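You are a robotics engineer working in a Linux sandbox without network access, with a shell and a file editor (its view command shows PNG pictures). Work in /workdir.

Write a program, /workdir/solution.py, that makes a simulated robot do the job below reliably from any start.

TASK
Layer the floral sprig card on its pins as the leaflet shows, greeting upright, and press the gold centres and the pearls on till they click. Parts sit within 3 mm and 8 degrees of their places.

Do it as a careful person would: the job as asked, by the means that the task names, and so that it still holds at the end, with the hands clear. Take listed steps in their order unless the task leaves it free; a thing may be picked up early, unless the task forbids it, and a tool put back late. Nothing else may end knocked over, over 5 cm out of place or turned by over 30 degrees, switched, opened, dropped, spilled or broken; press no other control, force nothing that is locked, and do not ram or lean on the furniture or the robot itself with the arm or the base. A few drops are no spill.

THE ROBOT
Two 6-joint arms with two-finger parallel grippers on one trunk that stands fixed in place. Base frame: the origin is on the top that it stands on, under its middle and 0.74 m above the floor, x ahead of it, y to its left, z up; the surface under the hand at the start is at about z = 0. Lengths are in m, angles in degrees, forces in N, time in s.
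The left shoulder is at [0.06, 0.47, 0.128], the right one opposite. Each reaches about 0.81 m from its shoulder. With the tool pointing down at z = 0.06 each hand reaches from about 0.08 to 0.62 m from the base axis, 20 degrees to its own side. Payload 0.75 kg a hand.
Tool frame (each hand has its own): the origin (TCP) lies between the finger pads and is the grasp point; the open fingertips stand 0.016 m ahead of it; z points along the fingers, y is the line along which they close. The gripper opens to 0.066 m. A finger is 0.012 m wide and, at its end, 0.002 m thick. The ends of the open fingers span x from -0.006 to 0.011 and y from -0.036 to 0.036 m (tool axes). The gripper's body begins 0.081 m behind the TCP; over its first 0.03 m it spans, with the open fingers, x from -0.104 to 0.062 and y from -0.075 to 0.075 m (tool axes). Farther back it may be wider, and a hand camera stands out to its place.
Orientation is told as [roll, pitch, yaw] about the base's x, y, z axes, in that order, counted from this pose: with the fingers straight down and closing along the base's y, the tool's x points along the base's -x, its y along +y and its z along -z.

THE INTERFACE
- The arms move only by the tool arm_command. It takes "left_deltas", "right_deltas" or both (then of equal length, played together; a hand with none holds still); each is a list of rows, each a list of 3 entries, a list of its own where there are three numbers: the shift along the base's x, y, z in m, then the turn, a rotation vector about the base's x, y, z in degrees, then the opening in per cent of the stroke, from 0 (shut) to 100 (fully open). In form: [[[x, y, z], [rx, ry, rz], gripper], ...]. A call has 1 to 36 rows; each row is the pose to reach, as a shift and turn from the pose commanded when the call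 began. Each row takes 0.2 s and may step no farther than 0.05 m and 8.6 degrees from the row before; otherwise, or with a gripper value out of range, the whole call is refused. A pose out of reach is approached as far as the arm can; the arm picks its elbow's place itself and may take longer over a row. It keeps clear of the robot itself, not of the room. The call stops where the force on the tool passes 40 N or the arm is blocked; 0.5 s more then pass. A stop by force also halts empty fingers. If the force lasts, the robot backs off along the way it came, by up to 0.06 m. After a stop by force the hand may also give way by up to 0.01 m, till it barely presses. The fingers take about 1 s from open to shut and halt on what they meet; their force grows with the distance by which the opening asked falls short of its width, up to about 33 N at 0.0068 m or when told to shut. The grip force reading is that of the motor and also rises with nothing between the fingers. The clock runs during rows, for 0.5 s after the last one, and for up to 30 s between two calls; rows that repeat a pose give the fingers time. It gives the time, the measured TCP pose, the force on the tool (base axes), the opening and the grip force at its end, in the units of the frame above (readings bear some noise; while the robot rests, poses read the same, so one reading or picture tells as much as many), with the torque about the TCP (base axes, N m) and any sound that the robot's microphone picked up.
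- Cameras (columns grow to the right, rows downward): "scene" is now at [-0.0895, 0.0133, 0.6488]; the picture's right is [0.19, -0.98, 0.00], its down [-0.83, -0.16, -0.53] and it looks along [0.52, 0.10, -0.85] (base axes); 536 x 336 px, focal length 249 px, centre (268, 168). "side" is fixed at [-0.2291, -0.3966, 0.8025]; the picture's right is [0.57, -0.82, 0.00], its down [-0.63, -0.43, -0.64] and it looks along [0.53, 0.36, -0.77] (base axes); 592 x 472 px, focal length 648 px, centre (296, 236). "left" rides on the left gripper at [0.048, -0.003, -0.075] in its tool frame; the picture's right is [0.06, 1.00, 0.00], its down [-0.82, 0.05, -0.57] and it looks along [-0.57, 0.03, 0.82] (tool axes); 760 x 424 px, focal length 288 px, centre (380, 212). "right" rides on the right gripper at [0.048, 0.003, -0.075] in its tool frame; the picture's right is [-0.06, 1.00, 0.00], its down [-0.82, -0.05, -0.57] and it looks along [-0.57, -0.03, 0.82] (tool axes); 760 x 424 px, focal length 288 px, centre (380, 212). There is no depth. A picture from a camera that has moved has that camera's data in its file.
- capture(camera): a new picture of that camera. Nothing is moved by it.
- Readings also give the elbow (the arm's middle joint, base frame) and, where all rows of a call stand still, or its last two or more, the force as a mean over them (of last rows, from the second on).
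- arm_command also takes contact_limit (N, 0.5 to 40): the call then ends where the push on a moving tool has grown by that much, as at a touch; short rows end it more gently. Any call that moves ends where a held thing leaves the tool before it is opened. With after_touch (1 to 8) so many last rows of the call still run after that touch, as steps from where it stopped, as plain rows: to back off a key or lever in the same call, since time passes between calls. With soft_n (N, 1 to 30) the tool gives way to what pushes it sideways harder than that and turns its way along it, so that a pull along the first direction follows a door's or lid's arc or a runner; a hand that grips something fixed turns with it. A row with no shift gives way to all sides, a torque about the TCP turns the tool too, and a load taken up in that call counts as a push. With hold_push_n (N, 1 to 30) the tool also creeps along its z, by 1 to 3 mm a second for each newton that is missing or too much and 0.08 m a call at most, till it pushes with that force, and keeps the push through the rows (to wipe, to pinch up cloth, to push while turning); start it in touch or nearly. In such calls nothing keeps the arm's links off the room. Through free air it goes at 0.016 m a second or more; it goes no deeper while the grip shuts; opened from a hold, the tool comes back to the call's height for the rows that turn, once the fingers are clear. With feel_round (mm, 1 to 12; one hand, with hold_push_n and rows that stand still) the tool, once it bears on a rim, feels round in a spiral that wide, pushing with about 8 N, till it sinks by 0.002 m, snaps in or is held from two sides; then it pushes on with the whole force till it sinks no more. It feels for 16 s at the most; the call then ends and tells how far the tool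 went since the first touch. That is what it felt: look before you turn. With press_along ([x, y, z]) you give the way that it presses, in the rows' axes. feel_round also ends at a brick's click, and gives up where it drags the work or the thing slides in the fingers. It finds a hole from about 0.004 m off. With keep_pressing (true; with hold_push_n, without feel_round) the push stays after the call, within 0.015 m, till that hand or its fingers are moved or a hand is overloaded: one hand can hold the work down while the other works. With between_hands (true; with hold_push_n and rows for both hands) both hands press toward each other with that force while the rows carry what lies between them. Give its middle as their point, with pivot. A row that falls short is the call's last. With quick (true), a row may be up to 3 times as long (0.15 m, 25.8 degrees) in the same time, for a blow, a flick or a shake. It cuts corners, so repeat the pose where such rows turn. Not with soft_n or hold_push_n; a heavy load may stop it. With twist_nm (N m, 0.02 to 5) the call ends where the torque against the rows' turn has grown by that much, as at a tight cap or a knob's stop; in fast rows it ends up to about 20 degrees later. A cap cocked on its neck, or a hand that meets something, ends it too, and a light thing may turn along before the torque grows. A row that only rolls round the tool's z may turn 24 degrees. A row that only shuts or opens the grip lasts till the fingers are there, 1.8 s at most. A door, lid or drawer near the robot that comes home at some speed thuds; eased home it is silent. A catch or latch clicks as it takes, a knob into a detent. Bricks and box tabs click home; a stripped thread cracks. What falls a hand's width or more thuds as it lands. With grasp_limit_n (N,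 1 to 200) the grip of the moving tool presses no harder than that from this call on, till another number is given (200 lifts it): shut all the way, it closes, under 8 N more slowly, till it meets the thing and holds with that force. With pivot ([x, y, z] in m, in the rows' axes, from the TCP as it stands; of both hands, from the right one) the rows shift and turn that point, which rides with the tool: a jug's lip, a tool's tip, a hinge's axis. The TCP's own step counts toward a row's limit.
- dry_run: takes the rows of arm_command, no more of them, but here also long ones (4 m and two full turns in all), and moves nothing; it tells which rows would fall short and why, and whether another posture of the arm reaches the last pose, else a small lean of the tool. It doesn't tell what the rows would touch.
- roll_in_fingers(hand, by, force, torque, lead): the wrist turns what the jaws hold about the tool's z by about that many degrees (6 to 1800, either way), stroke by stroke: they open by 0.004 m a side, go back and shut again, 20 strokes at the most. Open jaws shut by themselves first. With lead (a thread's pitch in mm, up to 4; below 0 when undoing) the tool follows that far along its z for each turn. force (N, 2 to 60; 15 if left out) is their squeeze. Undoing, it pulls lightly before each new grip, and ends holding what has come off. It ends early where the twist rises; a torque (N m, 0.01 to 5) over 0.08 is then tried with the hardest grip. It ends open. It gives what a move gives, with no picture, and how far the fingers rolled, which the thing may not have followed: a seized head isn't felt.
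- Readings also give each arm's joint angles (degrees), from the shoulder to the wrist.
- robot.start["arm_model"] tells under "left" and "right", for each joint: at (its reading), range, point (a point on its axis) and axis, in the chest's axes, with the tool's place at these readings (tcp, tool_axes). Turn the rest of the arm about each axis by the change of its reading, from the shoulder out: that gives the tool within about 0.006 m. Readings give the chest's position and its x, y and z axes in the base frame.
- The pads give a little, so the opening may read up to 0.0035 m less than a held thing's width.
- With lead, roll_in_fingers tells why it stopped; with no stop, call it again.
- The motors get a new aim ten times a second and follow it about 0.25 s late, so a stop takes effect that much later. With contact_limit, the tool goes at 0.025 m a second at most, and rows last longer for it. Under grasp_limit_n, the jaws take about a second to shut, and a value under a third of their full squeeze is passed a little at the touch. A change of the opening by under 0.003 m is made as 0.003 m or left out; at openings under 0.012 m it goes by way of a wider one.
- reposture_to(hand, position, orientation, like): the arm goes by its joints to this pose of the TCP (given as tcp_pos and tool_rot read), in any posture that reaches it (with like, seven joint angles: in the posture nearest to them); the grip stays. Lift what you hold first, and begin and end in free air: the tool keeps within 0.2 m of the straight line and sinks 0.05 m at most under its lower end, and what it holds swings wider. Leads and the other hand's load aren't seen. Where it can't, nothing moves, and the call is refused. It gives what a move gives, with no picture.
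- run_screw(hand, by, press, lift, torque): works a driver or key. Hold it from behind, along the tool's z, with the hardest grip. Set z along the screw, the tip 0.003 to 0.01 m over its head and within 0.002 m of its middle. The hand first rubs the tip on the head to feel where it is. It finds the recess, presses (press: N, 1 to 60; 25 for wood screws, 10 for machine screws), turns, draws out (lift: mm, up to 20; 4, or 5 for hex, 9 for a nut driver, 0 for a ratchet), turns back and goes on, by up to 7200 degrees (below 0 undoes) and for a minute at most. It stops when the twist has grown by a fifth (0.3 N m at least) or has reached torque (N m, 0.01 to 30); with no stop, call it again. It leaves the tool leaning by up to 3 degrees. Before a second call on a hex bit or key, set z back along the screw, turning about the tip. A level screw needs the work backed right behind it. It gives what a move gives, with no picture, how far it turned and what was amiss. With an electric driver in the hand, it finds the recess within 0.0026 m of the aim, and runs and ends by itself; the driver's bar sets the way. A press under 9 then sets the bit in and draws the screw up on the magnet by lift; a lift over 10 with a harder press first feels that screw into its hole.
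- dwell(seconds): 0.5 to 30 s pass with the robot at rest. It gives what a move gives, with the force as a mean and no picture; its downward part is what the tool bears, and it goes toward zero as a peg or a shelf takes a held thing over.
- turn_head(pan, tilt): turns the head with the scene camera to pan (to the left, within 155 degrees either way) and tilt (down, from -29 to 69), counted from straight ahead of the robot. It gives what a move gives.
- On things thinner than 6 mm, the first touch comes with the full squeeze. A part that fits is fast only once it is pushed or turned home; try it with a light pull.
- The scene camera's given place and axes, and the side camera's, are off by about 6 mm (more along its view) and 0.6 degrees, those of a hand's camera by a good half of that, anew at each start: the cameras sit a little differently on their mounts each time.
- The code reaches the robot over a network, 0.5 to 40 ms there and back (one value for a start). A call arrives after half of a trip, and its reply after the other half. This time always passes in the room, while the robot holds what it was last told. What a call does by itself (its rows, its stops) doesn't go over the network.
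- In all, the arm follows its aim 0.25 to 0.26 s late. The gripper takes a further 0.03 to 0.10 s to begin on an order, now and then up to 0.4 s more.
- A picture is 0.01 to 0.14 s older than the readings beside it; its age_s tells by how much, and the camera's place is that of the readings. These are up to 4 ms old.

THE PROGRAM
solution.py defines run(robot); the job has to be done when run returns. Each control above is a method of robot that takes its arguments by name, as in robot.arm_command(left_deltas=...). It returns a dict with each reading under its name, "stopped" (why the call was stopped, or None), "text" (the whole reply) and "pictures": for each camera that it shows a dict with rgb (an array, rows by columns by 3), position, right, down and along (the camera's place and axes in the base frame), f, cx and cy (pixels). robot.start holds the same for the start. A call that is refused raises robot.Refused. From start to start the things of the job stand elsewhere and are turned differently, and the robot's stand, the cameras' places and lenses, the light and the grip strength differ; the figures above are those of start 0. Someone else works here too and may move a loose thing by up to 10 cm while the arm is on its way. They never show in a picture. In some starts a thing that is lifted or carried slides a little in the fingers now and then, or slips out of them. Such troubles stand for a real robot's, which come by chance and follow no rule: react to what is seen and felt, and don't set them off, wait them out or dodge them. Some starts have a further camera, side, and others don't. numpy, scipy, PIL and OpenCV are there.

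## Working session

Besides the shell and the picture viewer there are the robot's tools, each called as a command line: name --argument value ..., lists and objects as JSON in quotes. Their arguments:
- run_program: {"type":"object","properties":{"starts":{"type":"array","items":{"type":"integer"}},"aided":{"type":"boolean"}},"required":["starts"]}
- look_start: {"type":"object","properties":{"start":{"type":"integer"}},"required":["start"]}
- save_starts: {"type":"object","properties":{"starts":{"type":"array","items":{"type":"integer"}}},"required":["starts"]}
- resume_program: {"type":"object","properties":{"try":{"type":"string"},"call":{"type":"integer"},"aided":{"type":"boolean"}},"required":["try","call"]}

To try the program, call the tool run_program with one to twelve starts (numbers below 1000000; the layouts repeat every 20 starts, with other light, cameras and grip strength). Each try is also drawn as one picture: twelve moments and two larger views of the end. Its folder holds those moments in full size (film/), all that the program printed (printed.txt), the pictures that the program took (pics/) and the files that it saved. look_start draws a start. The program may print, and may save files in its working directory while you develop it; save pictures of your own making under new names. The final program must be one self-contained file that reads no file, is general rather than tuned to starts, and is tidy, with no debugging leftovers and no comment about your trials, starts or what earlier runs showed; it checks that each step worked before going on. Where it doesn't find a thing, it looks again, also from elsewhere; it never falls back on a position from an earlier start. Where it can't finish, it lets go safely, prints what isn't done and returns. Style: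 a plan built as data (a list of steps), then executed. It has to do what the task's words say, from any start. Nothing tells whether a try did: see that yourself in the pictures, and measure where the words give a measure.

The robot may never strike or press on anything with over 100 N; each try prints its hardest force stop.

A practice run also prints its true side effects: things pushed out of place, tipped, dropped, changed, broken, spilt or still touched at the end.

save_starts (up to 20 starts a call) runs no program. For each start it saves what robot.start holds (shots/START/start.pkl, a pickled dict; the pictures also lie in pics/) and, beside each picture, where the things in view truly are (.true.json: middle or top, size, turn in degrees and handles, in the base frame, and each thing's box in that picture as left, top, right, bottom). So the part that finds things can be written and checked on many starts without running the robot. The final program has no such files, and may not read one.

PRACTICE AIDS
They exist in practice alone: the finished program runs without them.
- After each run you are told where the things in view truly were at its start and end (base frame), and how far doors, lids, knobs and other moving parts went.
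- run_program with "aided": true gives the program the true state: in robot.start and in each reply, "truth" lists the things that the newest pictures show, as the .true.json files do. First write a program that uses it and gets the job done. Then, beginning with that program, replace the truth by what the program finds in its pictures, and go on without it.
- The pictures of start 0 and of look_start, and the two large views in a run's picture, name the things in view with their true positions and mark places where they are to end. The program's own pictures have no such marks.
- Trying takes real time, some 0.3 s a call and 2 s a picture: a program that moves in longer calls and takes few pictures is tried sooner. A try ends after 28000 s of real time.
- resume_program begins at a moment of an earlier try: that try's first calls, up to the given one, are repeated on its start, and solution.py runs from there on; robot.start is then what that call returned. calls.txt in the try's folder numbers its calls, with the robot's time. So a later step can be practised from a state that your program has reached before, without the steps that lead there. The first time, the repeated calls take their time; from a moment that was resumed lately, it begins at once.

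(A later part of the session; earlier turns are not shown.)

```bash
cd /workdir; cat src/e_bench.py src/f_panel.py
```

```text
# ---------------------------------------------------------------- keeping track of things

FROM_BASE = pose(rot=turn(z=90 * DEG))
BARE_MAT = np.array([(x, y, MAT_TOP) for x in range(-330, 331, 6) for y in range(-82, 183, 6)
                     if abs(y) > 75 or x > 100 or -135 < x < -100])
# How far a held thing may have moved since the last look, along and about the tool's axes.
CREPT, PUSHED, SLIPPED = (np.diag(np.square(np.multiply(deviations, [1, 1, 1, DEG, DEG, DEG]))) for deviations in (
    (0.15, 0.05, 0.1, 0.5, 0.7, 0.7), (0.7, 0.1, 0.8, 2, 3, 1.5), (1.2, 0.2, 2.5, 4, 10, 8)))


def alike(one, other):
    """Whether one thing's colours could be taken for the other's."""
    return one.colour == other.colour or {one.colour, other.colour} in ({'gold', 'yellow'}, {'pearl', 'navy'}, {'pearl', 'white'})


class Bench:
    """The arms, the cameras, and what they have shown of the kit."""

    def __init__(self, robot):
        self.robot, self.things = robot, kit()
        self.card, self.mat, self.panel = (self.things[name] for name in ('card', 'mat', 'panel'))
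        self.arms = {side: Arm(robot, side, FROM_BASE) for side in ('left', 'right')}
        self.ring = None                # the print on the laid panel
        self.rough = set()              # things that have yet to be seen closely

    def picture(self, camera):
        return self.robot.capture(camera=camera)['pictures'][camera]

    def parts(self):
        return [thing for thing in self.things.values() if thing not in (self.card, self.mat)]

    def known(self, besides=None):
        """The parts that lie in known places."""
        held = [arm.held for arm in self.arms.values()]
        return [thing for thing in self.parts() if thing.pose is not None and thing not in held and thing is not besides]

    def lookalikes(self, thing):
        """The parts that could be taken for the thing, but are known to be others."""
        return [other for other in self.known(thing)
                if alike(thing, other) and (other not in self.rough or other.shape is thing.shape)]

    def floor(self, point):
        """The height of the top under that point."""
        if np.all(abs(point[:2]) < (85, 60)):
            return PANEL_TOP if self.panel.placed else CARD_TOP
        return MAT_TOP * np.all(abs(point[:2] - self.mat.pose[:2, 3]) < (340, 140))

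    def layers_under(self, thing):
        """The laid parts that the thing lies on."""
        return [other for other in self.known(thing) if other.placed and other is not self.panel
                and other.summit < thing.summit - 2.6 and np.linalg.norm((other.pose - thing.pose)[:2, 3]) < 15]

    def fixtures(self, besides=None):
        """Points of the pins and of the stands, but for the one that a thing still lies on."""
        pins = [(x, y, z) for x, y, top in PINS.values() for z in (20, top)]
        stands = [thing.stand for thing in self.parts() if thing.stand is not None and not (thing is besides and thing.on_stand)]
        return np.vstack([pins, *stands])

    def handiest(self, point, obstacles=np.zeros((0, 3)), choices=((0,),)):
        """The arm that is best brought to that point, pointing down, and its hand's poses there.

        Each choice is a set of shifts toward the hand's camera. Away from the card, the camera should look back at it.
        """
        best = (np.inf,)
        for shifts, yaw, arm in product(choices, np.arange(24) * 15 * DEG, self.arms.values()):
            goals = [down(point, yaw) @ pose((shift, 0, 0)) for shift in shifts]
            averted = ramp(np.hypot(*point[:2]), 70, 150) * (1 - np.cos(yaw - np.arctan2(point[1], point[0])))
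            cost = averted + shifts[0] / 25 + np.linalg.norm(difference(goals[0], arm.hand) / [400, 400, 400, 4, 4, 4])
            if cost < best[0] and all(arm.posture(goal) is not None for goal in goals):
                cost += max(arm.strain(goal, 0, obstacles) for goal in goals)
                best = (cost, arm, goals) if cost < best[0] else best
        if len(best) == 1:
            raise OutOfReach(f'neither arm can reach {np.round(point)}')
        return best[1:]

    @staticmethod
    def park(arm):
        """Takes the hand up and aside, out of the head's view and the other hand's way."""
        hand, shoulder = arm.hand, arm.chain.points[0]
        aside = down((0.85 * shoulder[0] + 0.15 * arm.from_base[0, 3], shoulder[1] + 290, 170), -90 * DEG)
        try:
            if np.linalg.norm((aside - hand)[:3, 3]) > 30:
                arm.travel(*[raised(hand, 45)] * int(hand[2, 3] < 70 and arm.posture(raised(hand, 45)) is not None), aside)
        except OutOfReach:      # no straight way leads there from this posture
            for _ in range(int((150 - hand[2, 3]) / 25)):
                arm.swing(25, np.zeros(3))
            arm.repose(arm.posture(aside))
        arm.anchor()

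    def make_way(self, arm):
        for other in self.arms.values():
            if other is not arm and abs(other.hand[0, 3]) < 330:
                self.park(other)

    def get_ready(self):
        """Finds the card and the kit, and learns where the hands truly are."""
        for arm in self.arms.values():
            self.park(arm)
        self.survey(*self.find_card())
        for arm in self.arms.values():
            self.find_fingers(arm)
            self.take_bearings(arm)
            self.tour(arm)

    def find_card(self):
        """Makes the card's frame that of the arms. Returns the head's picture and its camera's pose."""
        for pan, tilt_down in ((0, 60), (20, 55), (-20, 55), (0, 45)):
            self.robot.turn_head(pan=pan, tilt=tilt_down)
            picture = self.picture('scene')
            view = View(picture, grey_of(picture['rgb']), FROM_BASE @ camera_pose(picture))
            score, where = spot(view, self.card, np.array([0, 300]), (350, 250), CARD_TOP)
            if score > 0.5:
                from_base = inverse(raised(where, -CARD_TOP)) @ FROM_BASE
                for side, old in list(self.arms.items()):
                    arm = self.arms[side] = Arm(self.robot, side, from_base)
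                    arm.q, arm.order = old.q, old.order
                self.card.pose, self.card.doubt = pose((0, 0, CARD_TOP)), spread(0, 0, 0, 0)
                self.mat.pose, self.mat.doubt = pose((0, 50, 0)), spread(10, 0, 0, 2)
                return picture, from_base @ camera_pose(picture)
        raise Trouble('the card was not found')

    def survey(self, picture, camera):
        """Seeks the cut-outs in the head's picture, in which the caps are too small to tell."""
        view = View(picture, grey_of(picture['rgb']), camera)
        view.balance(BARE_MAT)
        align(view, [self.card, self.mat], spread(15, 5, 0.6, 3), np.zeros(3), reaches_for(14))
        self.mat.doubt = spread(2, 0, 0, 0.4)
        on_mat = np.zeros_like(view.free)
        fill(on_mat, view.cover(self.mat.shape, self.mat.pose))
        fill(on_mat, view.cover(rectangle(100, 75, 0, 0), self.card.pose), 0)
        view.free *= on_mat
        for thing in self.parts():
            if isinstance(thing.shape, Flat):
                score, where = spot(view, thing, self.mat.pose[:3, 3], (330, 135), thing.rest, self.known())
                if score > 0.1:
                    thing.pose, thing.doubt = where, spread(4, 0, 0, 5)
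                    self.rough.add(thing)

    def find_fingers(self, arm):
        """Learns how the camera sits on the hand from the outline of the open fingers."""
        self.make_way(arm)
        for x, y in ((120, 60), (200, 40), (0, 20)):
            arm.travel(down((x * np.sign(arm.chain.points[0, 0]), y, 150), -90 * DEG), opening=STROKE)
            picture = self.picture(arm.side)
            arm.grey = grey_of(picture['rgb'])
            view = View(picture, arm.grey, inverse(arm.chain.at(arm.q)[0]) @ arm.from_base @ camera_pose(picture))
            fingers = Thing('fingers', 'dark', Fingers(arm.opening), 0, np.eye(4), spread(0, 0, 0, 0))
            if align(view, [fingers], spread(4, 4, 0.35, 0.35), view.camera[:3, 3], reaches_for(40))[2][fingers].good(0.7):
                arm.mount = view.camera
                return
        raise Trouble(f'the {arm.side} camera does not show its fingers')

    def take_bearings(self, arm):
        """Learns anew where the hand truly is, by looking at the card from two sides."""
        self.make_way(arm)
        arm.errors, side = Errors(), np.sign(arm.chain.points[0, 0])
        for x, y, z, yaw in ((20, -10, 90, 20), (60, 0, 62, 90)):
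            arm.carry(down((side * x, y, z), (side * yaw - 90) * DEG))
            self.look(arm)

    def tour(self, arm):
        """Looks at the arm's half of the mat."""
        side = np.sign(arm.chain.points[0, 0])
        for x, y, z, yaw in ((170, 40, 75, 70), (150, 135, 125, 0)):
            arm.travel(down((side * x, y, z), (side * yaw - 90) * DEG))
            view = self.look(arm)
        for thing in self.parts():
            if thing.pose is None:
                self.discover(view, thing, arm.hand[:3, 3], (220, 62))

    def discover(self, view, thing, middle, radius):
        """Seeks a thing whose place is unknown, lying as it was laid out, in a picture from a hand."""
        others = [other for other in self.known(thing) if alike(thing, other)]
        score, thing.pose = spot(view, thing, middle, radius, thing.rest, others)
        if score > 0.25 and self.examine(view, thing, 8):
            self.rough.add(thing)
        else:
            thing.pose = None

    def search(self, thing):
        """Seeks a lost thing where it has been, then all over the mat. Returns whether it was found."""
        if any(self.locate(thing, place) for place in thing.trail):
            return True
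        others, last = self.lookalikes(thing), (*thing.trail, (0, 135))[0]
        stations = sorted(product((-170, 170), (135, 45, -45)), key=lambda station: np.hypot(*np.subtract(last, station)))
        for x, y in [np.clip(last, (-300, -45), (300, 135)), *stations]:
            arm, goal = self.arms['left' if x < 0 else 'right'], down((x, y, 130), np.sign(60.5 - y) * 90 * DEG)
            if arm.posture(goal) is None:
                continue
            self.make_way(arm)
            arm.carry(goal, STROKE)
            view = self.look(arm)
            for _ in range(3):
                score, where = spot(view, thing, np.array([x, y]), (220, min(110, 200 - y)), MAT_TOP, others)
                if score < 0.25:
                    break
                if self.locate(thing, where[:2, 3]):
                    return True
                others.append(replace(thing, pose=where))
        return False

    def locate(self, thing, place):
        """Seeks a thing near that place, lying any way, in two pictures. Returns whether it was found."""
        try:
            arm, goals = self.handiest((*place, 75 + 0.7 * thing.shape.radius), choices=((35, -30), (85, 20), (135, 70)))
        except OutOfReach:
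            return False
        self.make_way(arm)
        views = []
        for goal in goals:
            arm.carry(goal, STROKE)
            views.append(self.look(arm))
        return self.recognise(views, thing, np.array([*place, self.floor(np.array(place))]))

    def recognise(self, views, thing, middle):
        """Gives the thing the pose near the middle that these pictures bear out, if there is one."""
        others, best, most = self.lookalikes(thing), None, 0.5
        for leaning in (False, True):
            for start in likely_poses(views, thing, middle, others, leaning) if most < 0.75 else ():
                gap = start[2, 3] - self.floor(start[:3, 3]) - thing.shape.radius * (start[2, 2] < 0.5)
                trials = [(start, (3, 8)), (start, (3, 0.1)), (raised(start, -gap), (0.1, 0.1))]
                for where, slack in trials[:1 if leaning else 3]:
                    trial = replace(thing, pose=where, doubt=spread(2, *slack, 8), slack=np.minimum(slack, (1, 3)))
                    share = fit_all(views, trial, 10) - np.dot(trial.slack, (0.025, 0.012)) - 0.12 * trial.toppled
                    twins = [other.middle - trial.middle for other in others if other.shape is thing.shape]
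                    apart = all(np.hypot(*twin[:2]) > 9 for twin in twins)
                    if share > most and apart and np.mean([coloured(view, trial) for view in views]) > 0.3:
                        best, most = trial, share
        if best:
            thing.pose, thing.doubt, thing.slack = best.pose, best.doubt + spread(0.5, *best.slack, 2), tuple(best.slack)
            self.rough.discard(thing)
        return bool(best)

    def look(self, arm, beside=None, touched=False):
        """Takes a picture from the hand, and refines by it where the hand and the things in view are.

        That includes what the hand holds, or what the arm beside it holds; this may have touched something.
        """
        view = View(self.picture(arm.side), arm.grey, arm.hand @ arm.mount)
        view.hide_fingers(arm.hand, arm.opening)
        arm.grey = arm.grey + view.balance(BARE_MAT)
        if arm.held:
            doubts = (turned_doubt(doubt, arm.hand[:3, :3]) for doubt in (PUSHED if touched else CREPT, SLIPPED))
            self.see_grip(arm, view, *doubts)
        self.see_marks(arm, view.without([other.carried() for other in (arm, beside) if other and other.held]))
        view.camera = arm.hand @ arm.mount
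        if beside:
            self.see_grip(beside, view, spread(1, 1, 1, 0.7), spread(8, 8, 3, 4))
        rest = view.without([other.carried() for other in (arm, beside) if other and other.held])
        for thing in self.known():
            if thing in self.rough and rest.share(thing) > 0.9 and view.distance(thing) < min(220, 1.5 * view.eye(thing.pose)[2]):
                self.examine(rest, thing, 12)
        return view

    def see_marks(self, arm, view):
        """Learns the hand's true pose from the things that are well known and show where they should."""
        hand, doubt = arm.hand, arm.doubt()
        unsure = np.sqrt(np.diag(doubt)) * view.focal
        reaches = reaches_for(4 * (unsure[:3].max() / (hand[2, 3] + 80) + unsure[3:].max()))
        fixed = [self.card, self.mat]
        marks = [self.ring if thing is self.panel and thing.placed else thing for thing in fixed + self.known()]
        marks = [thing for thing in marks if thing and thing not in self.rough and view.share(thing) > 0]
        amiss = []
        while marks:
            trials = [replace(t, doubt=t.doubt + spread(0.06, 0, 0, 0.1) * (t not in fixed)) for t in marks]
            twist, left, matches = align(view, trials, doubt, hand[:3, 3], reaches)
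            view.matches.update(zip(marks, matches.values()))
            poor = [t for t in marks if view.matches[t].shown > 20 and not view.matches[t].good(0.3, 0)]
            if not poor:
                for thing, trial in zip(marks, trials):
                    thing.pose, thing.doubt = trial.pose, trial.doubt
                if sum(match.hits for match in matches.values()) > 80:
                    self.rough.update(thing for thing in amiss if thing not in fixed and not thing.placed)
                return arm.learn(nudged(hand, twist), twist, doubt, left)
            view.camera, amiss = hand @ arm.mount, amiss + poor
            marks = [thing for thing in marks if thing not in poor]

    def check_bearings(self, arm, view):
        """Makes sure that the card, or what lies on it, was seen where it should be."""
        marks = [match for thing, match in view.matches.items() if thing is self.card or thing.placed]
        if sum(match.hits for match in marks if match.good(0.3, 0)) <= 40:
            self.take_bearings(arm)
            raise Trouble('the card does not show where it should')

    def examine(self, view, thing, radius):
        """Seeks the thing near its last place in a picture from a hand. Returns whether it is there."""
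        others = [other for other in self.known(thing) if other not in self.rough]
        clear = view.without([other for other in others if other.summit > thing.summit + 1])
        period, yaw = thing.shape.period, heading(thing.pose)
        starts = [thing.pose]
        if not thing.placed and not any(thing.slack):
            others = [other for other in others if alike(thing, other)]
            score, where = spot(clear, thing, thing.pose[:3, 3], radius, thing.pose[2, 3], others, yaw, radius / 16)
            starts += [where] * int(score > 0.15)
        elif thing.placed and len(thing.shape.holes) == 1:
            starts += [thing.pose @ pose(rot=turn(z=angle)) for angle in np.arange(8 * DEG, period - 4 * DEG, 8 * DEG)]
        best, match = None, Match()
        for slack, start in product(dict.fromkeys([thing.slack if thing.placed else (0, 0), thing.slack]), starts):
            trial = replace(thing, pose=start, doubt=spread(1.5, *slack, 5 * (period > 1 or thing.toppled)))
            found = fit(clear, trial, 7)
            if found.good(0.45) and found.hits > 1.1 * match.hits:
                best, match = trial, found
            if match.good(0.75):
                break
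        view.matches[thing] = match
        if best is None:
            return False
        thing.pose, thing.doubt = best.pose, best.doubt + spread(0.3, 0, 0, 0.3)
        thing.note_stand()
        self.rough.discard(thing)
        return True

    @staticmethod
    def see_grip(arm, view, creep, slip):
        """Refines the pose of the held thing, which has crept a little in the fingers or has slipped."""
        best = None
        for doubt, pixels in ((creep, 5), (slip, 20)):
            trial = arm.carried()
            trial.doubt += doubt
            match = fit(view, trial, pixels)
            if best is None or match.hits > 1.15 * view.matches[arm.held].hits + 3:
                best, view.matches[arm.held] = trial, match
        if view.matches[arm.held].good(0.3):
            arm.note_grip(best)


# ---------------------------------------------------------------- the panel

HALF_PANEL = 82.3
WATCH = down((-45, -12, 125), -90 * DEG)


def under_edge(frame, edge, slope, opening):
    """The right hand, sloping down to the left, with an edge (x, z in the frame) on its lower finger."""
    slope = slope * DEG
    x, z = edge - 13 * np.array([np.cos(slope), np.sin(slope)]) + opening / 2 * np.array([-np.sin(slope), np.cos(slope)])
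    return frame @ pose((x, 0, z), turn(y=np.pi / 2 - slope)) @ down((0, 0, 0), -90 * DEG)


def take_panel(bench, panel):
    """Lifts the panel's right edge with one finger until the fingers can shut on its faces."""
    arm, helper = bench.arms['right'], bench.arms['left']
    bench.make_way(helper)
    helper.carry(down(panel.pose[:3, 3] + [30, -10, 90], -90 * DEG))
    panel.placed = False
    find_again(bench, helper, panel)
    bench.park(helper)

    def hand(out, up, slope, opening):
        edge = apply(panel.pose, (HALF_PANEL, 0, 0))
        return under_edge(pose(edge, turn(z=heading(panel.pose))), np.array([out, up]), slope, opening)

    arm.travel(hand(60, 60, 50, 40), opening=40)
    bench.look(arm)
    arm.travel(hand(20, 25, 50, 40), speed=25)
    bench.look(arm)
    arm.travel(hand(17, 7, 50, 40))
    if not bench.look(arm).matches[panel].good(0.3):
        raise Trouble('it is not where it was')
    arm.settle(hand(15, 1.5, 50, 40), (2.5, 1, 2, 3), stride=4, shake=False)
    arm.follow([hand(out, 1.5, 50, 40) for out in np.linspace(13, 0, 6)])
    begin = min(2 * HALF_PANEL * panel.pose[2, 0], 50)
    heights, shares = np.linspace(begin + 3, 56, 24), np.linspace(0, 1, 24)
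    slopes, openings = 50 - 26 * shares, 40 - 24 * shares
    inward = 14 * (heights ** 2 - begin ** 2) / 57 ** 2
    arm.follow([hand(-i, h - begin, s, w) for i, h, s, w in zip(inward, heights, slopes, openings)], openings)
    openings = np.linspace(14, 2, 7)
    arm.follow([hand(-inward[-1], 56 - begin, 24, w) for w in openings], openings)
    arm.squeeze(20)
    if not 0.3 < arm.opening < 4:
        raise Trouble('the fingers missed it')
    flat = inverse(under_edge(np.eye(4), np.array([HALF_PANEL, 0]), 0, 2))
    arm.grip, arm.grip_doubt, arm.squash, arm.origin, bench.ring = flat, spread(3, 3, 2, 2), 1.0, arm.hand, None
    arm.take(panel)
    arm.travel(raised(arm.hand, 45), speed=15)


def thread_panel(bench, panel):
    """Sets the sloping panel on its first pin, while the left hand's camera watches."""
    arm, helper = bench.arms['right'], bench.arms['left']
    *pin, top = PINS['pink']

    def goal(height):
        return pose((*pin, height), turn(y=-20.5 * DEG)) @ pose(-panel.shape.holes[0]) @ inverse(arm.grip)

    def hole():
        return apply(arm.grip, panel.shape.holes[0])

    def check(depth=-np.inf):
        if not bench.look(helper, arm).matches[panel].good():
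            raise Trouble('it does not show in the fingers')
        x, y, z = apply(arm.hand, hole()) - PINS['pink']
        if depth > 0 and (np.hypot(x, y) > 2 or z > -depth):
            raise Trouble('it missed its pin')

    arm.travel(goal(top + 38), goal(top + 20), speed=15)
    helper.travel(WATCH)
    for height, tolerance in ((10, (1.5, 2, 1.5, 0.8)), (3, (0.7, 1, 1.5, 0.6)), (3, (0.6, 1, 1.5, 0.6))):
        check()
        arm.settle(arm.swung(goal(top - 1), height + 1, hole()), tolerance, hole())
    check()
    arm.swing(top - 4 - apply(arm.hand, hole())[2], hole())
    check()
    arm.settle(goal(29), (1.5, 1, 2, 1), hole(), stride=3, tries=7, shake=False)
    check(depth=3.5)


def lower_panel(bench):
    """Lets the panel's right edge down on the lower finger, and draws the finger out."""
    arm = bench.arms['right']
    arm.held = None
    angles = np.linspace(20.5, 5, 26)
    edges = [(PINS['pink'][0] - 39.3 * np.cos(a) + 2 * HALF_PANEL * np.cos(a), CARD_TOP + 2 * HALF_PANEL * np.sin(a)) for a in angles * DEG]
    slopes, openings = np.interp(angles, (5, 20.5), (50, 20.5)), np.interp(angles, (5, 19, 20.5), (40, 14, 8))
    arm.follow([under_edge(np.eye(4), np.array(e), s, w) for e, s, w in zip(edges, slopes, openings)], openings)
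    arm.follow([under_edge(np.eye(4), np.add(edges[-1], (out, 0)), 50, 40) for out in np.linspace(2, 20, 10)])
    arm.travel(raised(arm.hand, 50), speed=15)


def lay_panel(bench, step, panel):
    helper = bench.arms['left']
    if hangs(step, panel):
        ease_down(bench, step, panel)
    else:
        if bench.arms['right'].held is not panel:
            take_panel(bench, panel)
        thread_panel(bench, panel)
        panel.pose, panel.slack, panel.placed = step.target(panel), (2, 2), True
        bench.rough.add(panel)
        lower_panel(bench)
    bench.park(bench.arms['right'])
    helper.carry(down((0, -5, 75), -90 * DEG))
    bench.ring = printed_ring(verify(bench, helper, panel, step.target(panel)))
```

```bash
cd /workdir; grep -n "pearl" runs/067_start416/printed.txt | head -30; ls runs/067_start416; wc -l runs/067_start416/log.txt; grep -n -i "reach" runs/067_start416/log.txt | head; cat dev/twist.py; cat /tmp/ed.py
```

```text
7:pearl (right pin): the left arm was stopped: out of reach
8:pearl (right pin): the left arm was stopped: out of reach
9:pearl (right pin): the left arm was stopped: out of reach
10:pearl (right pin): it has to be taken anew
11:pearl (right pin): it is not where it was
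12:pearl (right pin): it missed its pins
13:pearl (right pin): it missed its pins
14:pearl (right pin): it missed its pins
15:pearl (right pin): it has to be taken anew
calls.txt
ck_104.pkl
ck_136.pkl
ck_180.pkl
ck_209.pkl
ck_245.pkl
ck_268.pkl
ck_271.pkl
ck_289.pkl
ck_29.pkl
ck_324.pkl
ck_354.pkl
ck_385.pkl
ck_427.pkl
ck_431.pkl
ck_448.pkl
ck_460.pkl
ck_473.pkl
ck_484.pkl
ck_502.pkl
ck_513.pkl
ck_516.pkl
ck_538.pkl
ck_540.pkl
ck_563.pkl
ck_565.pkl
ck_567.pkl
ck_572.pkl
ck_574.pkl
ck_576.pkl
ck_614.pkl
ck_673.pkl
ck_744.pkl
ck_75.pkl
ck_782.pkl
ck_825.pkl
ck_841.pkl
ck_842.pkl
ck_844.pkl
ck_845.pkl
ck_849.pkl
ck_851.pkl
ck_862.pkl
ck_865.pkl
ck_872.pkl
ck_915.pkl
ck_921.pkl
ck_937.pkl
ck_943.pkl
ck_961.pkl
ck_968.pkl
ck_980.pkl
ck_984.pkl
data.pkl
film
film.png
log.txt
pics
printed.txt
solution.py
686 runs/067_start416/log.txt
553:   call 841 ["left hand out of reach, approached as far as the arm can: row 24 (row 24: the arm would meet the robot's body; short by 0.008 m and 0.0 degrees)"]
554:pearl (right pin): the left arm was stopped: out of reach
559:   call 844 ["left hand out of reach, approached as far as the arm can: row 6 (row 6: the arm would meet the robot's body; short by 0.011 m and 0.0 degrees)"]
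560:pearl (right pin): the left arm was stopped: out of reach
566:   call 849 ["left hand out of reach, approached as far as the arm can: row 1 (row 1: the arm would meet the robot's body; short by 0.004 m and 1.0 degrees)"]
567:pearl (right pin): the left arm was stopped: out of reach
# staged knocks, for practising the review
import random
def true_skews(b):
    T = b.robot.truth or []; out = {}
    for s in FLOWERS:
        name = 'leaf' if s.part == 'leaves' else s.part
        c = [t for t in T if name in t['name']]
        if name == 'leaf':
            at = [t for t in c if np.hypot(*(apply(b.true_base, 1e3 * np.array(t['centre']))[:2] - PINS[s.pins[0]][:2])) < 15]
            c = at
        if c: out[s.part[:2] + s.pins[0][0]] = round(float(wrapped(c[0]['yaw'] + 90 - s.angle, 180 if name == 'leaf' else 72)), 1)
    return out
def key(s): return s.part[:2] + s.pins[0][0]
_askew = askew
def askew(b, s, t):
    out = _askew(b, s, t)
    print('REVIEW', key(s), out, 'est', round(skew(t, s.target(t)) / DEG, 1), 'true', true_skews(b).get(key(s)), 'call', b.robot.n, true_skews(b)); return out
def main(r):
    rng = random.Random(str(r.start['left_tcp_pos']) + SEED)
    b = Bench(r)
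    try:
        b.get_ready()
        for s in PLAN[:11]: carry_out(b, replace(s))
        for _ in range(ROUNDS):
            beliefs = {t: t.pose for t in b.parts()}
            for pin in ('pink', 'orange', 'yellow'):
                s = rng.choices([s for s in REVIEW if s.pins[0] == pin], (4, 1, 1))[0]; by = rng.choice([-1, 1]) * rng.uniform(10, 25)
                s = replace(s, angle=s.angle + by); STATE['step'] = s; t = part_for(b, s)
                try: turn_back(b, s, t); b.look(b.arms['right' if abs(b.arms['right'].hand[0, 3]) < 150 else 'left'])
                except Trouble as e:
                    print('staging: ', e)
                    for arm in b.arms.values():
                        with suppress(Trouble): regroup(b, arm)
                print('STAGED', key(s), round(by, 1), true_skews(b))
            for t, p in beliefs.items(): t.pose = p
            for s in REVIEW: carry_out(b, replace(s))
            builtins.print('after', true_skews(b))
        for s in PLAN[20:]: carry_out(b, replace(s))
    finally: leave(b)
SEED, ROUNDS = 'a', 1
def sub(f,a,b):
    f='/workdir/'+f; s=open(f).read(); assert s.count(a)==1,(f,a,s.count(a)); open(f,'w').write(s.replace(a,b))
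def between(f,a,b,new):
    f='/workdir/'+f; s=open(f).read(); assert s.count(a)==1,(f,a,s.count(a)); i=s.index(a); j=s.index(b,i) if b else len(s); open(f,'w').write(s[:i]+new+s[j:])
```

```bash
cd /workdir; sed -n 540,686p runs/067_start416/log.txt | cut -c1-260
```

```text
  push 0 [-40.54 -41.31  33.69] [-0.2 -0.1 -0. ] [8.29 1.46 0.6 ] True
  settle True xy [0.  0.7 1.2] z [ 6.   3.3 -0.9] rot [-0.3  0.7 -0. ] F [13.  3. -4.]
PLACED pearl 2 [ 0.3 -0.1  1.4] 0.1 truth [([-65.0, 154.0, 15.0], 186.0, 0, [0.009, 0.021])]
CHECKPOINT 825 step 25 clock 1027.0
 grasp pearl 1 left at [-65.5 154.3   9. ] yaw -3 lean 18 width 11.8
  look 184 call 828 l at [-63. 155.  47.] innov [ 2.58 -0.61  0.48] hits 442 / 551
   examine pearl 1 True 68 68 moved [ 0. -0. -0.] to [-65.3 154.2   9. ] [-0.   0.  -2.9]
  look 185 call 831 l at [-64. 153.  17.] innov [ 0.4  -0.31 -0.6 ] hits 136 / 157
  settle False xy [2.1 1.2] z [-4.5 -0.7] rot [-0.1 -0.2  0. ] F [2. 0. 2.]
  settle True xy [1.2 0.7] z [-0.7 -0. ] rot [-0.3 -0.6  0.2] F [2. 2. 1.]
  squeezed (20, 5.300000000000001) opening 11.1 pinch 19.5
  settle True xy [0.  1.8 0.3] z [8.  5.6 0. ] rot [-0.4  0.5 -0. ] F [12. 10. -3.]
  look 186 call 839 l at [-67. 154.  38.] innov [ 0.24  0.11 -0.09] hits 235 / 321 grip [-0.52  0.04  3.47] is [-66.4  153.68  34.75] [ 0.3  6.3 -3.1] 45 51
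   call 841 ["left hand out of reach, approached as far as the arm can: row 24 (row 24: the arm would meet the robot's body; short by 0.008 m and 0.0 degrees)"]
pearl (right pin): the left arm was stopped: out of reach
  TROUBLE truth [([-66.0, 153.0, 41.0], 186.0, 0, [0.035, 0.047])]
CHECKPOINT 841 step 25 clock 1062.8
  look 187 call 842 l at [ 40. -41.  47.] innov [0.15 1.55 1.19] hits 932 / 1078 grip [-0.7   0.03  2.38] is [ 39.73 -40.57  44.92] [-1.3  0.1 80. ] 40 48
CHECKPOINT 842 step 25 clock 1062.8
   call 844 ["left hand out of reach, approached as far as the arm can: row 6 (row 6: the arm would meet the robot's body; short by 0.011 m and 0.0 degrees)"]
pearl (right pin): the left arm was stopped: out of reach
  TROUBLE truth [([39.0, -41.0, 50.0], 270.0, 6, [0.044, 0.057])]
CHECKPOINT 844 step 25 clock 1065.7
  look 188 call 845 l at [ 40. -43.  48.] innov [-0.5   0.23 -0.48] hits 920 / 1069 grip [-0.31 -0.    1.8 ] is [ 40.52 -42.42  46.7 ] [ 0.3 -0.7 79.3] 38 47
CHECKPOINT 845 step 25 clock 1065.7
  look 189 call 848 l at [ 41. -44.  36.] innov [ 0.15 -0.04 -0.11] hits 814 / 923 grip [-0.   -0.01  1.32] is [ 41.4  -43.42  34.73] [ 0.1 -0.  80.2] 37 39
   call 849 ["left hand out of reach, approached as far as the arm can: row 1 (row 1: the arm would meet the robot's body; short by 0.004 m and 1.0 degrees)"]
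pearl (right pin): the left arm was stopped: out of reach
  TROUBLE truth [([41.0, -44.0, 39.0], -89.0, 5, [0.033, 0.046])]
CHECKPOINT 849 step 25 clock 1069.4
  look 190 call 850 l at [ 41. -44.  35.] innov [-0.04 -0.11  0.15] hits 800 / 913 grip [0.29 0.01 0.98] is [ 40.99 -43.3   34.64] [ 0.3 -1.5 79.9] 29 36
  settle True xy [0.  0.7] z [8.6 1.9] rot [-0.1  0.5  0.1] F [18.  1. -2.]
CHECKPOINT 851 step 25 clock 1070.5
  look 191 call 855 l at [-119.  -54.   20.] innov [-1.13  0.74 -0.58] hits 173 / 217 grip [0.44 0.02 0.81] is [-119.53  -54.47   19.36] [ -0.2   0.3 179.6] 37 40
  settle True xy [0.7 0.7 1.2 0.5] z [-7.7 -4.6 -1.2 -0.6] rot [ 0.  -0.7  0.5] F [4. 0. 1.]
  settle True xy [0.  0.6] z [6.  2.3] rot [ 0.1  0.1 -0. ] F [10.  3. -4.]
pearl (right pin): it has to be taken anew
  TROUBLE truth [([-120.0, -55.0, 23.0], 11.0, 3, [0.017, 0.029])]
CHECKPOINT 862 step 25 clock 1091.7
  settle True xy [0.  0.3 0.1] z [ 6.   3.3 -1.1] rot [-0.1  0.6 -0.1] F [11.  3. -3.]
CHECKPOINT 865 step 25 clock 1094.6
  look 192 call 868 l at [-153.  -64.   79.] innov [ 0.49 -0.35 -0.05] hits 1020 / 1481
  look 193 call 870 l at [-91. -50.  80.] innov [-0.09 -0.47  0.4 ] hits 1078 / 1456
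   locate pearl 1 [-120.  -55.] True [-79.8 -65.5   9. ] up [0. 0. 1.] yaw -1 (0.1, 0.1) truth [([-121.0, -56.0, 15.0], 11.0, 0, [0.009, 0.021])] cpu 5
 grasp pearl 1 left at [-79.8 -65.5   9. ] yaw -101 lean 18 width 11.8
   examine pearl 1 False 0 0 moved [0. 0. 0.] to [-79.8 -65.5   9. ] [-0.   0.  -0.8]
  look 194 call 872 l at [-79. -65.  49.] innov [0.87 0.69 1.19] hits 710 / 920
   examine pearl 1 False 0 0 moved [0. 0. 0.] to [-79.8 -65.5   9. ] [-0.   0.  -0.8]
pearl (right pin): it is not where it was
  TROUBLE truth [([-121.0, -56.0, 15.0], 11.0, 0, [0.009, 0.021])]
CHECKPOINT 872 step 25 clock 1109.5
CHECKPOINT 872 step 25 clock 1109.5
  look 195 call 875 l at [-111.  -84.   79.] innov [-0.45 -0.57  0.61] hits 1001 / 1486
  look 196 call 877 l at [-56. -51.  78.] innov [-0.1   0.21 -0.28] hits 1049 / 1377
   locate pearl 1 [-80. -66.] False truth [([-121.0, -56.0, 15.0], 11.0, 0, [0.009, 0.021])] cpu 5
  look 197 call 879 l at [-153.  -63.   79.] innov [ 0.   -0.08  0.19] hits 1022 / 1484
  look 198 call 881 l at [-92. -46.  79.] innov [ 0.03  0.13 -0.61] hits 1101 / 1478
   locate pearl 1 [-120.  -55.] False truth [([-121.0, -56.0, 15.0], 11.0, 0, [0.009, 0.021])] cpu 5
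  look 199 call 883 l at [-81. -47. 132.] innov [-0.73  0.23 -0.06] hits 815 / 924
  look 200 call 885 l at [-155.  -65.   79.] innov [0.01 0.08 0.15] hits 1046 / 1499
  look 201 call 887 l at [-92. -50.  79.] innov [-0.05  0.11  0.1 ] hits 1103 / 1459
   locate pearl 1 [-121.  -56.] True [-121.3  -55.4   10.2] up [ 0.13 -0.03  0.99] yaw 2 (1, 3) truth [([-121.0, -56.0, 15.0], 11.0, 0, [0.009, 0.021])] cpu 6
 grasp pearl 1 left at [-121.3  -55.4   10.2] yaw -178 lean 0 width 11.8
  look 202 call 889 l at [-119.  -55.   48.] innov [-0.03  0.    0.03] hits 927 / 1225
   examine pearl 1 True 68 68 moved [ 0.  0. -0.] to [-121.1  -55.3   10.3] [0.8 3.9 0.9]
  look 203 call 892 l at [-121.  -56.   18.] innov [0.4  0.08 0.19] hits 420 / 497
  settle False xy [0.3 1. ] z [-4.5  0.3] rot [ 0.3 -0.5  0. ] F [-5. -2.  2.]
  settle False xy [1.  1.2] z [0.3 0.7] rot [0.3 0.  0.2] F [-2. -1.  0.]
  settle True xy [1.2 0.2] z [0.7 0.6] rot [ 0.4 -0.2  0.2] F [ 4.  1. -1.]
  squeezed (20, 5.300000000000001) opening 11.2 pinch 16.4
  settle True xy [0.  1.9 0.8] z [8.  5.1 1.7] rot [-0.3  0.7  0.1] F [ 6.  2. -4.]
  look 204 call 901 l at [-120.  -57.   39.] innov [-0.13  0.06 -0.3 ] hits 271 / 326 grip [-0.31 -0.03  2.42] is [-120.08  -56.68   36.78] [1.1 3.8 1.1] 23 35
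  look 205 call 903 l at [ 40. -42.  37.] innov [-0.19  0.16  1.25] hits 584 / 691 grip [-0.14 -0.02  2.45] is [ 39.69 -42.16  34.82] [-0.6 -0.1 79.8] 34 35
  settle True xy [2.5 1.2 0.2] z [-2.8  1.6 -0.3] rot [0.1 0.5 0.2] F [20.  5. -1.]
  look 206 call 906 l at [ 42. -42.  34.] innov [-0.03 -0.2  -0.64] hits 566 / 673 grip [-0.13 -0.06  2.45] is [ 42.26 -42.13  31.64] [-1.7 -0.3 79.8] 34 35
  settle False xy [0.4 0.5 1.1 0.4 0.6 0.4 0.4] z [-0.  -0.4  0.7 -0.2 -1.  -1.3  1.6] rot [0.3 0.9 0.2] F [-5. -1.  2.]
  look 207 call 913 l at [ 42. -42.  32.] innov [ 0.17  0.18 -0.12] hits 555 / 655 grip [-0.13 -0.07  2.45] is [ 42.17 -41.96  29.89] [-1.9 -0.2 79.8] 34 35
  settle True xy [0.3] z [0.1] rot [0.2 1.4 0.2] F [-5. -1.  2.]
  look 208 call 915 l at [ 42. -42.  29.] innov [ 0.   -0.26  0.1 ] hits 555 / 637 grip [-0.12 -0.07  2.44] is [ 41.74 -42.33  26.56] [-2.  -0.4 79.7] 33 34
pearl (right pin): it missed its pins
  TROUBLE truth [([41.0, -43.0, 32.0], 90.0, 4, [0.025, 0.038])]
CHECKPOINT 915 step 25 clock 1183.3
  look 209 call 916 l at [ 41. -43.  29.] innov [-0.14 -0.1  -0.14] hits 555 / 641 grip [-0.13 -0.07  2.4 ] is [ 41.6  -42.43  26.46] [-2.1 -0.9 79.6] 33 35
  settle True xy [0.  0.5 0.3 0.7 0.4 0.4] z [15.1 12.7 10.1  8.6  5.6  2.2] rot [-0.2  0.8  0. ] F [ 4.  1. -6.]
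CHECKPOINT 921 step 25 clock 1188.2
  look 210 call 926 l at [ 41. -41.  36.] innov [-0.5   0.48  0.16] hits 714 / 784 grip [-0.11 -0.05  2.44] is [ 40.8  -41.38  33.73] [  0.8   0.1 -99.9] 35 35
  settle True xy [1.4 1.1 0.1 1.1 0.9 1.  0.5] z [-1.7  2.6 -1.9  1.7 -0.6 -0.9 -1.1] rot [ 0.4  0.6 -0.1] F [ 2. -0. -3.]
  look 211 call 933 l at [ 43. -42.  35.] innov [-0.04 -0.11 -0.03] hits 678 / 763 grip [-0.11 -0.01  2.46] is [ 42.62 -41.62  33.03] [   1.8    0.1 -100.1] 34 35
  settle True xy [0.4 0.6 0.3] z [-1.  -1.3  0.6] rot [0.3 0.9 0.2] F [-5. -2.  0.]
  look 212 call 937 l at [ 42. -42.  30.] innov [ 0.05 -0.12 -0.35] hits 611 / 693 grip [-0.11 -0.    2.44] is [ 42.4  -41.73  27.06] [   1.4    0.7 -100.1] 33 35
pearl (right pin): it missed its pins
  TROUBLE truth [([42.0, -42.0, 33.0], -89.0, 4, [0.026, 0.039])]
CHECKPOINT 937 step 25 clock 1212.8
  look 213 call 938 l at [ 42. -42.  29.] innov [-0.05 -0.   -0.08] hits 609 / 689 grip [-0.06  0.01  2.47] is [ 42.37 -41.68  26.96] [   1.6    1.5 -100.1] 33 35
  settle True xy [0.  1.  0.7 0.5 0.4 0.6] z [14.6 13.8 13.1  9.1  5.3  1. ] rot [-0.2  1.  -0. ] F [13.  3. -5.]
CHECKPOINT 943 step 25 clock 1217.8
  look 214 call 947 l at [ 42. -41.  40.] innov [-0.42  0.31  0.14] hits 610 / 777 grip [-0.01 -0.01  2.53] is [ 41.6  -41.43  37.06] [-0.1  0.4  0.1] 35 35
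  settle True xy [0.7 0.7 1.7 0.5] z [-5.1  2.  -0.7 -0.7] rot [ 0.2 -1.  -0.1] F [10.  3. -1.]
  look 215 call 951 l at [ 42. -41.  35.] innov [ 0.11  0.07 -0.12] hits 610 / 757 grip [-0.   -0.02  2.57] is [ 42.29 -41.49  32.59] [-0.2  0.8  0.1] 35 35
  settle True xy [0.4 0.3 0.4 0.4 0.9 0.6 0.1] z [-0.6 -1.4  0.2  0.5  0.2  0.2  0.2] rot [ 0.1 -1.6 -0. ] F [-10.  -2.  -1.]
  look 216 call 959 l at [ 42. -41.  30.] innov [-0.06 -0.   -0.11] hits 558 / 698 grip [-0.05 -0.01  2.69] is [ 41.72 -40.96  27.21] [-0.2  2.8 -0.1] 33 35
  look 217 call 961 l at [ 42. -41.  30.] innov [0.07 0.02 0.04] hits 566 / 697 grip [-0.03  0.    2.94] is [ 42.16 -40.82  27.01] [-0.2  5.1 -0. ] 33 35
pearl (right pin): it missed its pins
  TROUBLE truth [([42.0, -41.0, 33.0], 11.0, 4, [0.027, 0.04])]
CHECKPOINT 961 step 25 clock 1241.3
  look 218 call 962 l at [ 42. -41.  30.] innov [-0.11 -0.01  0.01] hits 555 / 702 grip [-0.04 -0.01  3.11] is [ 42.07 -40.85  26.85] [ 0.   6.1 -0. ] 34 37
  settle True xy [0.  0.4 0.5 1.  1.8 0.4 0.7] z [14.  13.7 12.5  7.3  5.8  3.7  0.1] rot [-0.2  1.1 -0. ] F [10.  2. -4.]
CHECKPOINT 968 step 25 clock 1247.1
  look 219 call 972 l at [ 10. 105.  20.] innov [ 0.44 -0.1   0.16] hits 176 / 260 grip [-0.14  0.03  3.29] is [ 10.18 104.89  17.14] [ 0.3  0.3 44.8] 36 37
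  settle True xy [0.3 2.2 0.9] z [-6.8 -1.  -0.3] rot [ 0.3 -0.4  0.2] F [5. 2. 4.]
  settle True xy [0.  1.6 1.9 0.5] z [6.  5.2 4.4 0.4] rot [-0.2  0.3  0. ] F [17.  9. -3.]
pearl (right pin): it has to be taken anew
  TROUBLE truth [([10.0, 104.0, 23.0], 56.0, 10, [0.016, 0.03])]
CHECKPOINT 980 step 25 clock 1267.9
  settle True xy [0.  1.  1.  0.8] z [6.  3.7 2.7 0.1] rot [0.1 0.2 0. ] F [14.  7. -3.]
CHECKPOINT 984 step 25 clock 1271.8
  look 220 call 989 r at [ 39. 120.  78.] innov [ 0.03 -1.01  0.18] hits 692 / 845
  look 221 call 991 r at [-15.  89.  78.] innov [ 0.57  0.22 -0.17] hits 802 / 983
   locate pearl 1 [ 10. 105.] True [ 11.1 104.6   9.3] up [-0.  0.  1.] yaw 2 (0.1, 0.1) truth [([12.0, 105.0, 15.0], 57.0, 0, [0.009, 0.021])] cpu 4
 grasp pearl 1 right at [ 11.1 104.6   9.3] yaw -38 lean 0 width 11.8
  look 222 call 993 r at [ 10. 105.  45.] innov [-0.64  0.14 -0.26] hits 483 / 555
   examine pearl 1 True 70 70 moved [0. 0. 0.] to [ 11.3 105.    9.3] [-0.  -0.   1.9]
  look 223 call 996 r at [ 11. 105.  15.] innov [-0.15  0.05 -0.05] hits 250 / 330
  settle False xy [0.2 0.6] z [-2.8  1.2] rot [ 0.   0.2 -0.1] F [-1.  0.  4.]
  settle False xy [0.6 1.3] z [ 1.2 -0.2] rot [-0.1  0.  -0.2] F [-12.   6.  -6.]
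  settle True xy [1.3 0.6] z [-0.2 -0.6] rot [ 0.   0.4 -0.2] F [-2.  1. -3.]
  squeezed (20, 5.300000000000001) opening 11.1 pinch 18.7
  settle True xy [0.  0.7 0.5 1.8] z [8.  5.5 3.9 1.7] rot [0.2 0.1 0. ] F [-6.  3. -6.]
  look 224 call 1006 r at [ 13. 104.  41.] innov [-0.2  -0.02 -0.1 ] hits 385 / 495 grip [-1.29 -0.14  3.91] is [ 12.35 104.48  37.39] [-1.   0.5  1.9] 23 36
  look 225 call 1008 r at [ 43. -42.  42.] innov [0.13 0.23 0.13] hits 543 / 664 grip [-1.59 -0.06  3.83] is [ 41.19 -40.9   37.84] [-0.2 -0.4 20. ] 32 37
  settle True xy [2.2 1.1 0.4] z [-5.8  0.8  0.9] rot [0.8 1.1 0.2] F [-5.  2. -0.]
  look 226 call 1011 r at [ 41. -43.  35.] innov [-0.05  0.21 -0.12] hits 530 / 641 grip [-1.64 -0.04  3.79] is [ 39.23 -42.45  31.05] [-0.8 -0.4 19.8] 23 38
  settle True xy [0.4 0.5 0.5 0.8 0.1] z [ 0.  -0.5 -0.7 -0.8 -0.9] rot [ 0.2 -0.3  0.4] F [-3.  1. -3.]
  look 227 call 1016 r at [ 42. -43.  36.] innov [ 0.14 -0.25  0.13] hits 541 / 642 grip [-1.66 -0.02  3.75] is [ 39.88 -42.71  32.1 ] [ 0.2  0.5 19.7] 27 37
  settle True xy [0.5 0.8 0.5 0.3] z [-0.1 -0.5 -0.7 -0.9] rot [0.  0.3 0.1] F [-4.  1. -2.]
  look 228 call 1021 r at [ 42. -43.  29.] innov [-0.01 -0.04  0.  ] hits 514 / 615 grip [-1.62  0.02  3.73] is [ 40.87 -42.38  25.5 ] [ 0.5 -1.  19.9] 28 37
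  look 229 call 1023 r at [ 42. -42.  27.] innov [-0.36  0.17 -0.  ] hits 514 / 607 grip [-1.54  0.03  3.63] is [ 40.97 -41.87  23.33] [ 1.  -1.8 19.8] 31 36
  settle True xy [0.  0.7] z [6.  2.4] rot [-0.  -0.1 -0. ] F [-8.  3. -6.]
  look 230 call 1029 r at [ 40. -43.  45.] innov [-0.04  0.22  0.09] hits 832 / 1015
  settle True xy [0.5 0.6] z [-8.9  1.2] rot [ 0.4  1.1 -0. ] F [ 0. -1.  3.]
  push 8 [ 40.92 -41.85  34.46] [ 0.1 -0.   0.1] [-2.5   0.18 13.9 ] False
   call 1034 ['heard: snap']
  push 16 [ 41.   -42.38  33.46] [-0.  -0.   0.1] [-5.21  0.77 22.7 ] True
  push 0 [ 40.48 -42.17  33.75] [0.  0.1 0.2] [-5.81  1.06  0.5 ] True
  settle True xy [0.  0.2 0.4] z [6.  3.4 1. ] rot [-0.2 -0.5  0. ] F [-5.  2. -6.]
PLACED pearl 1 [-0.4  0.2  1.9] -2.6 truth [([41.0, -42.0, 29.0], 89.0, 0, [0.023, 0.035])]
calls 1039 pics 234 real 2550 cpu 99
```

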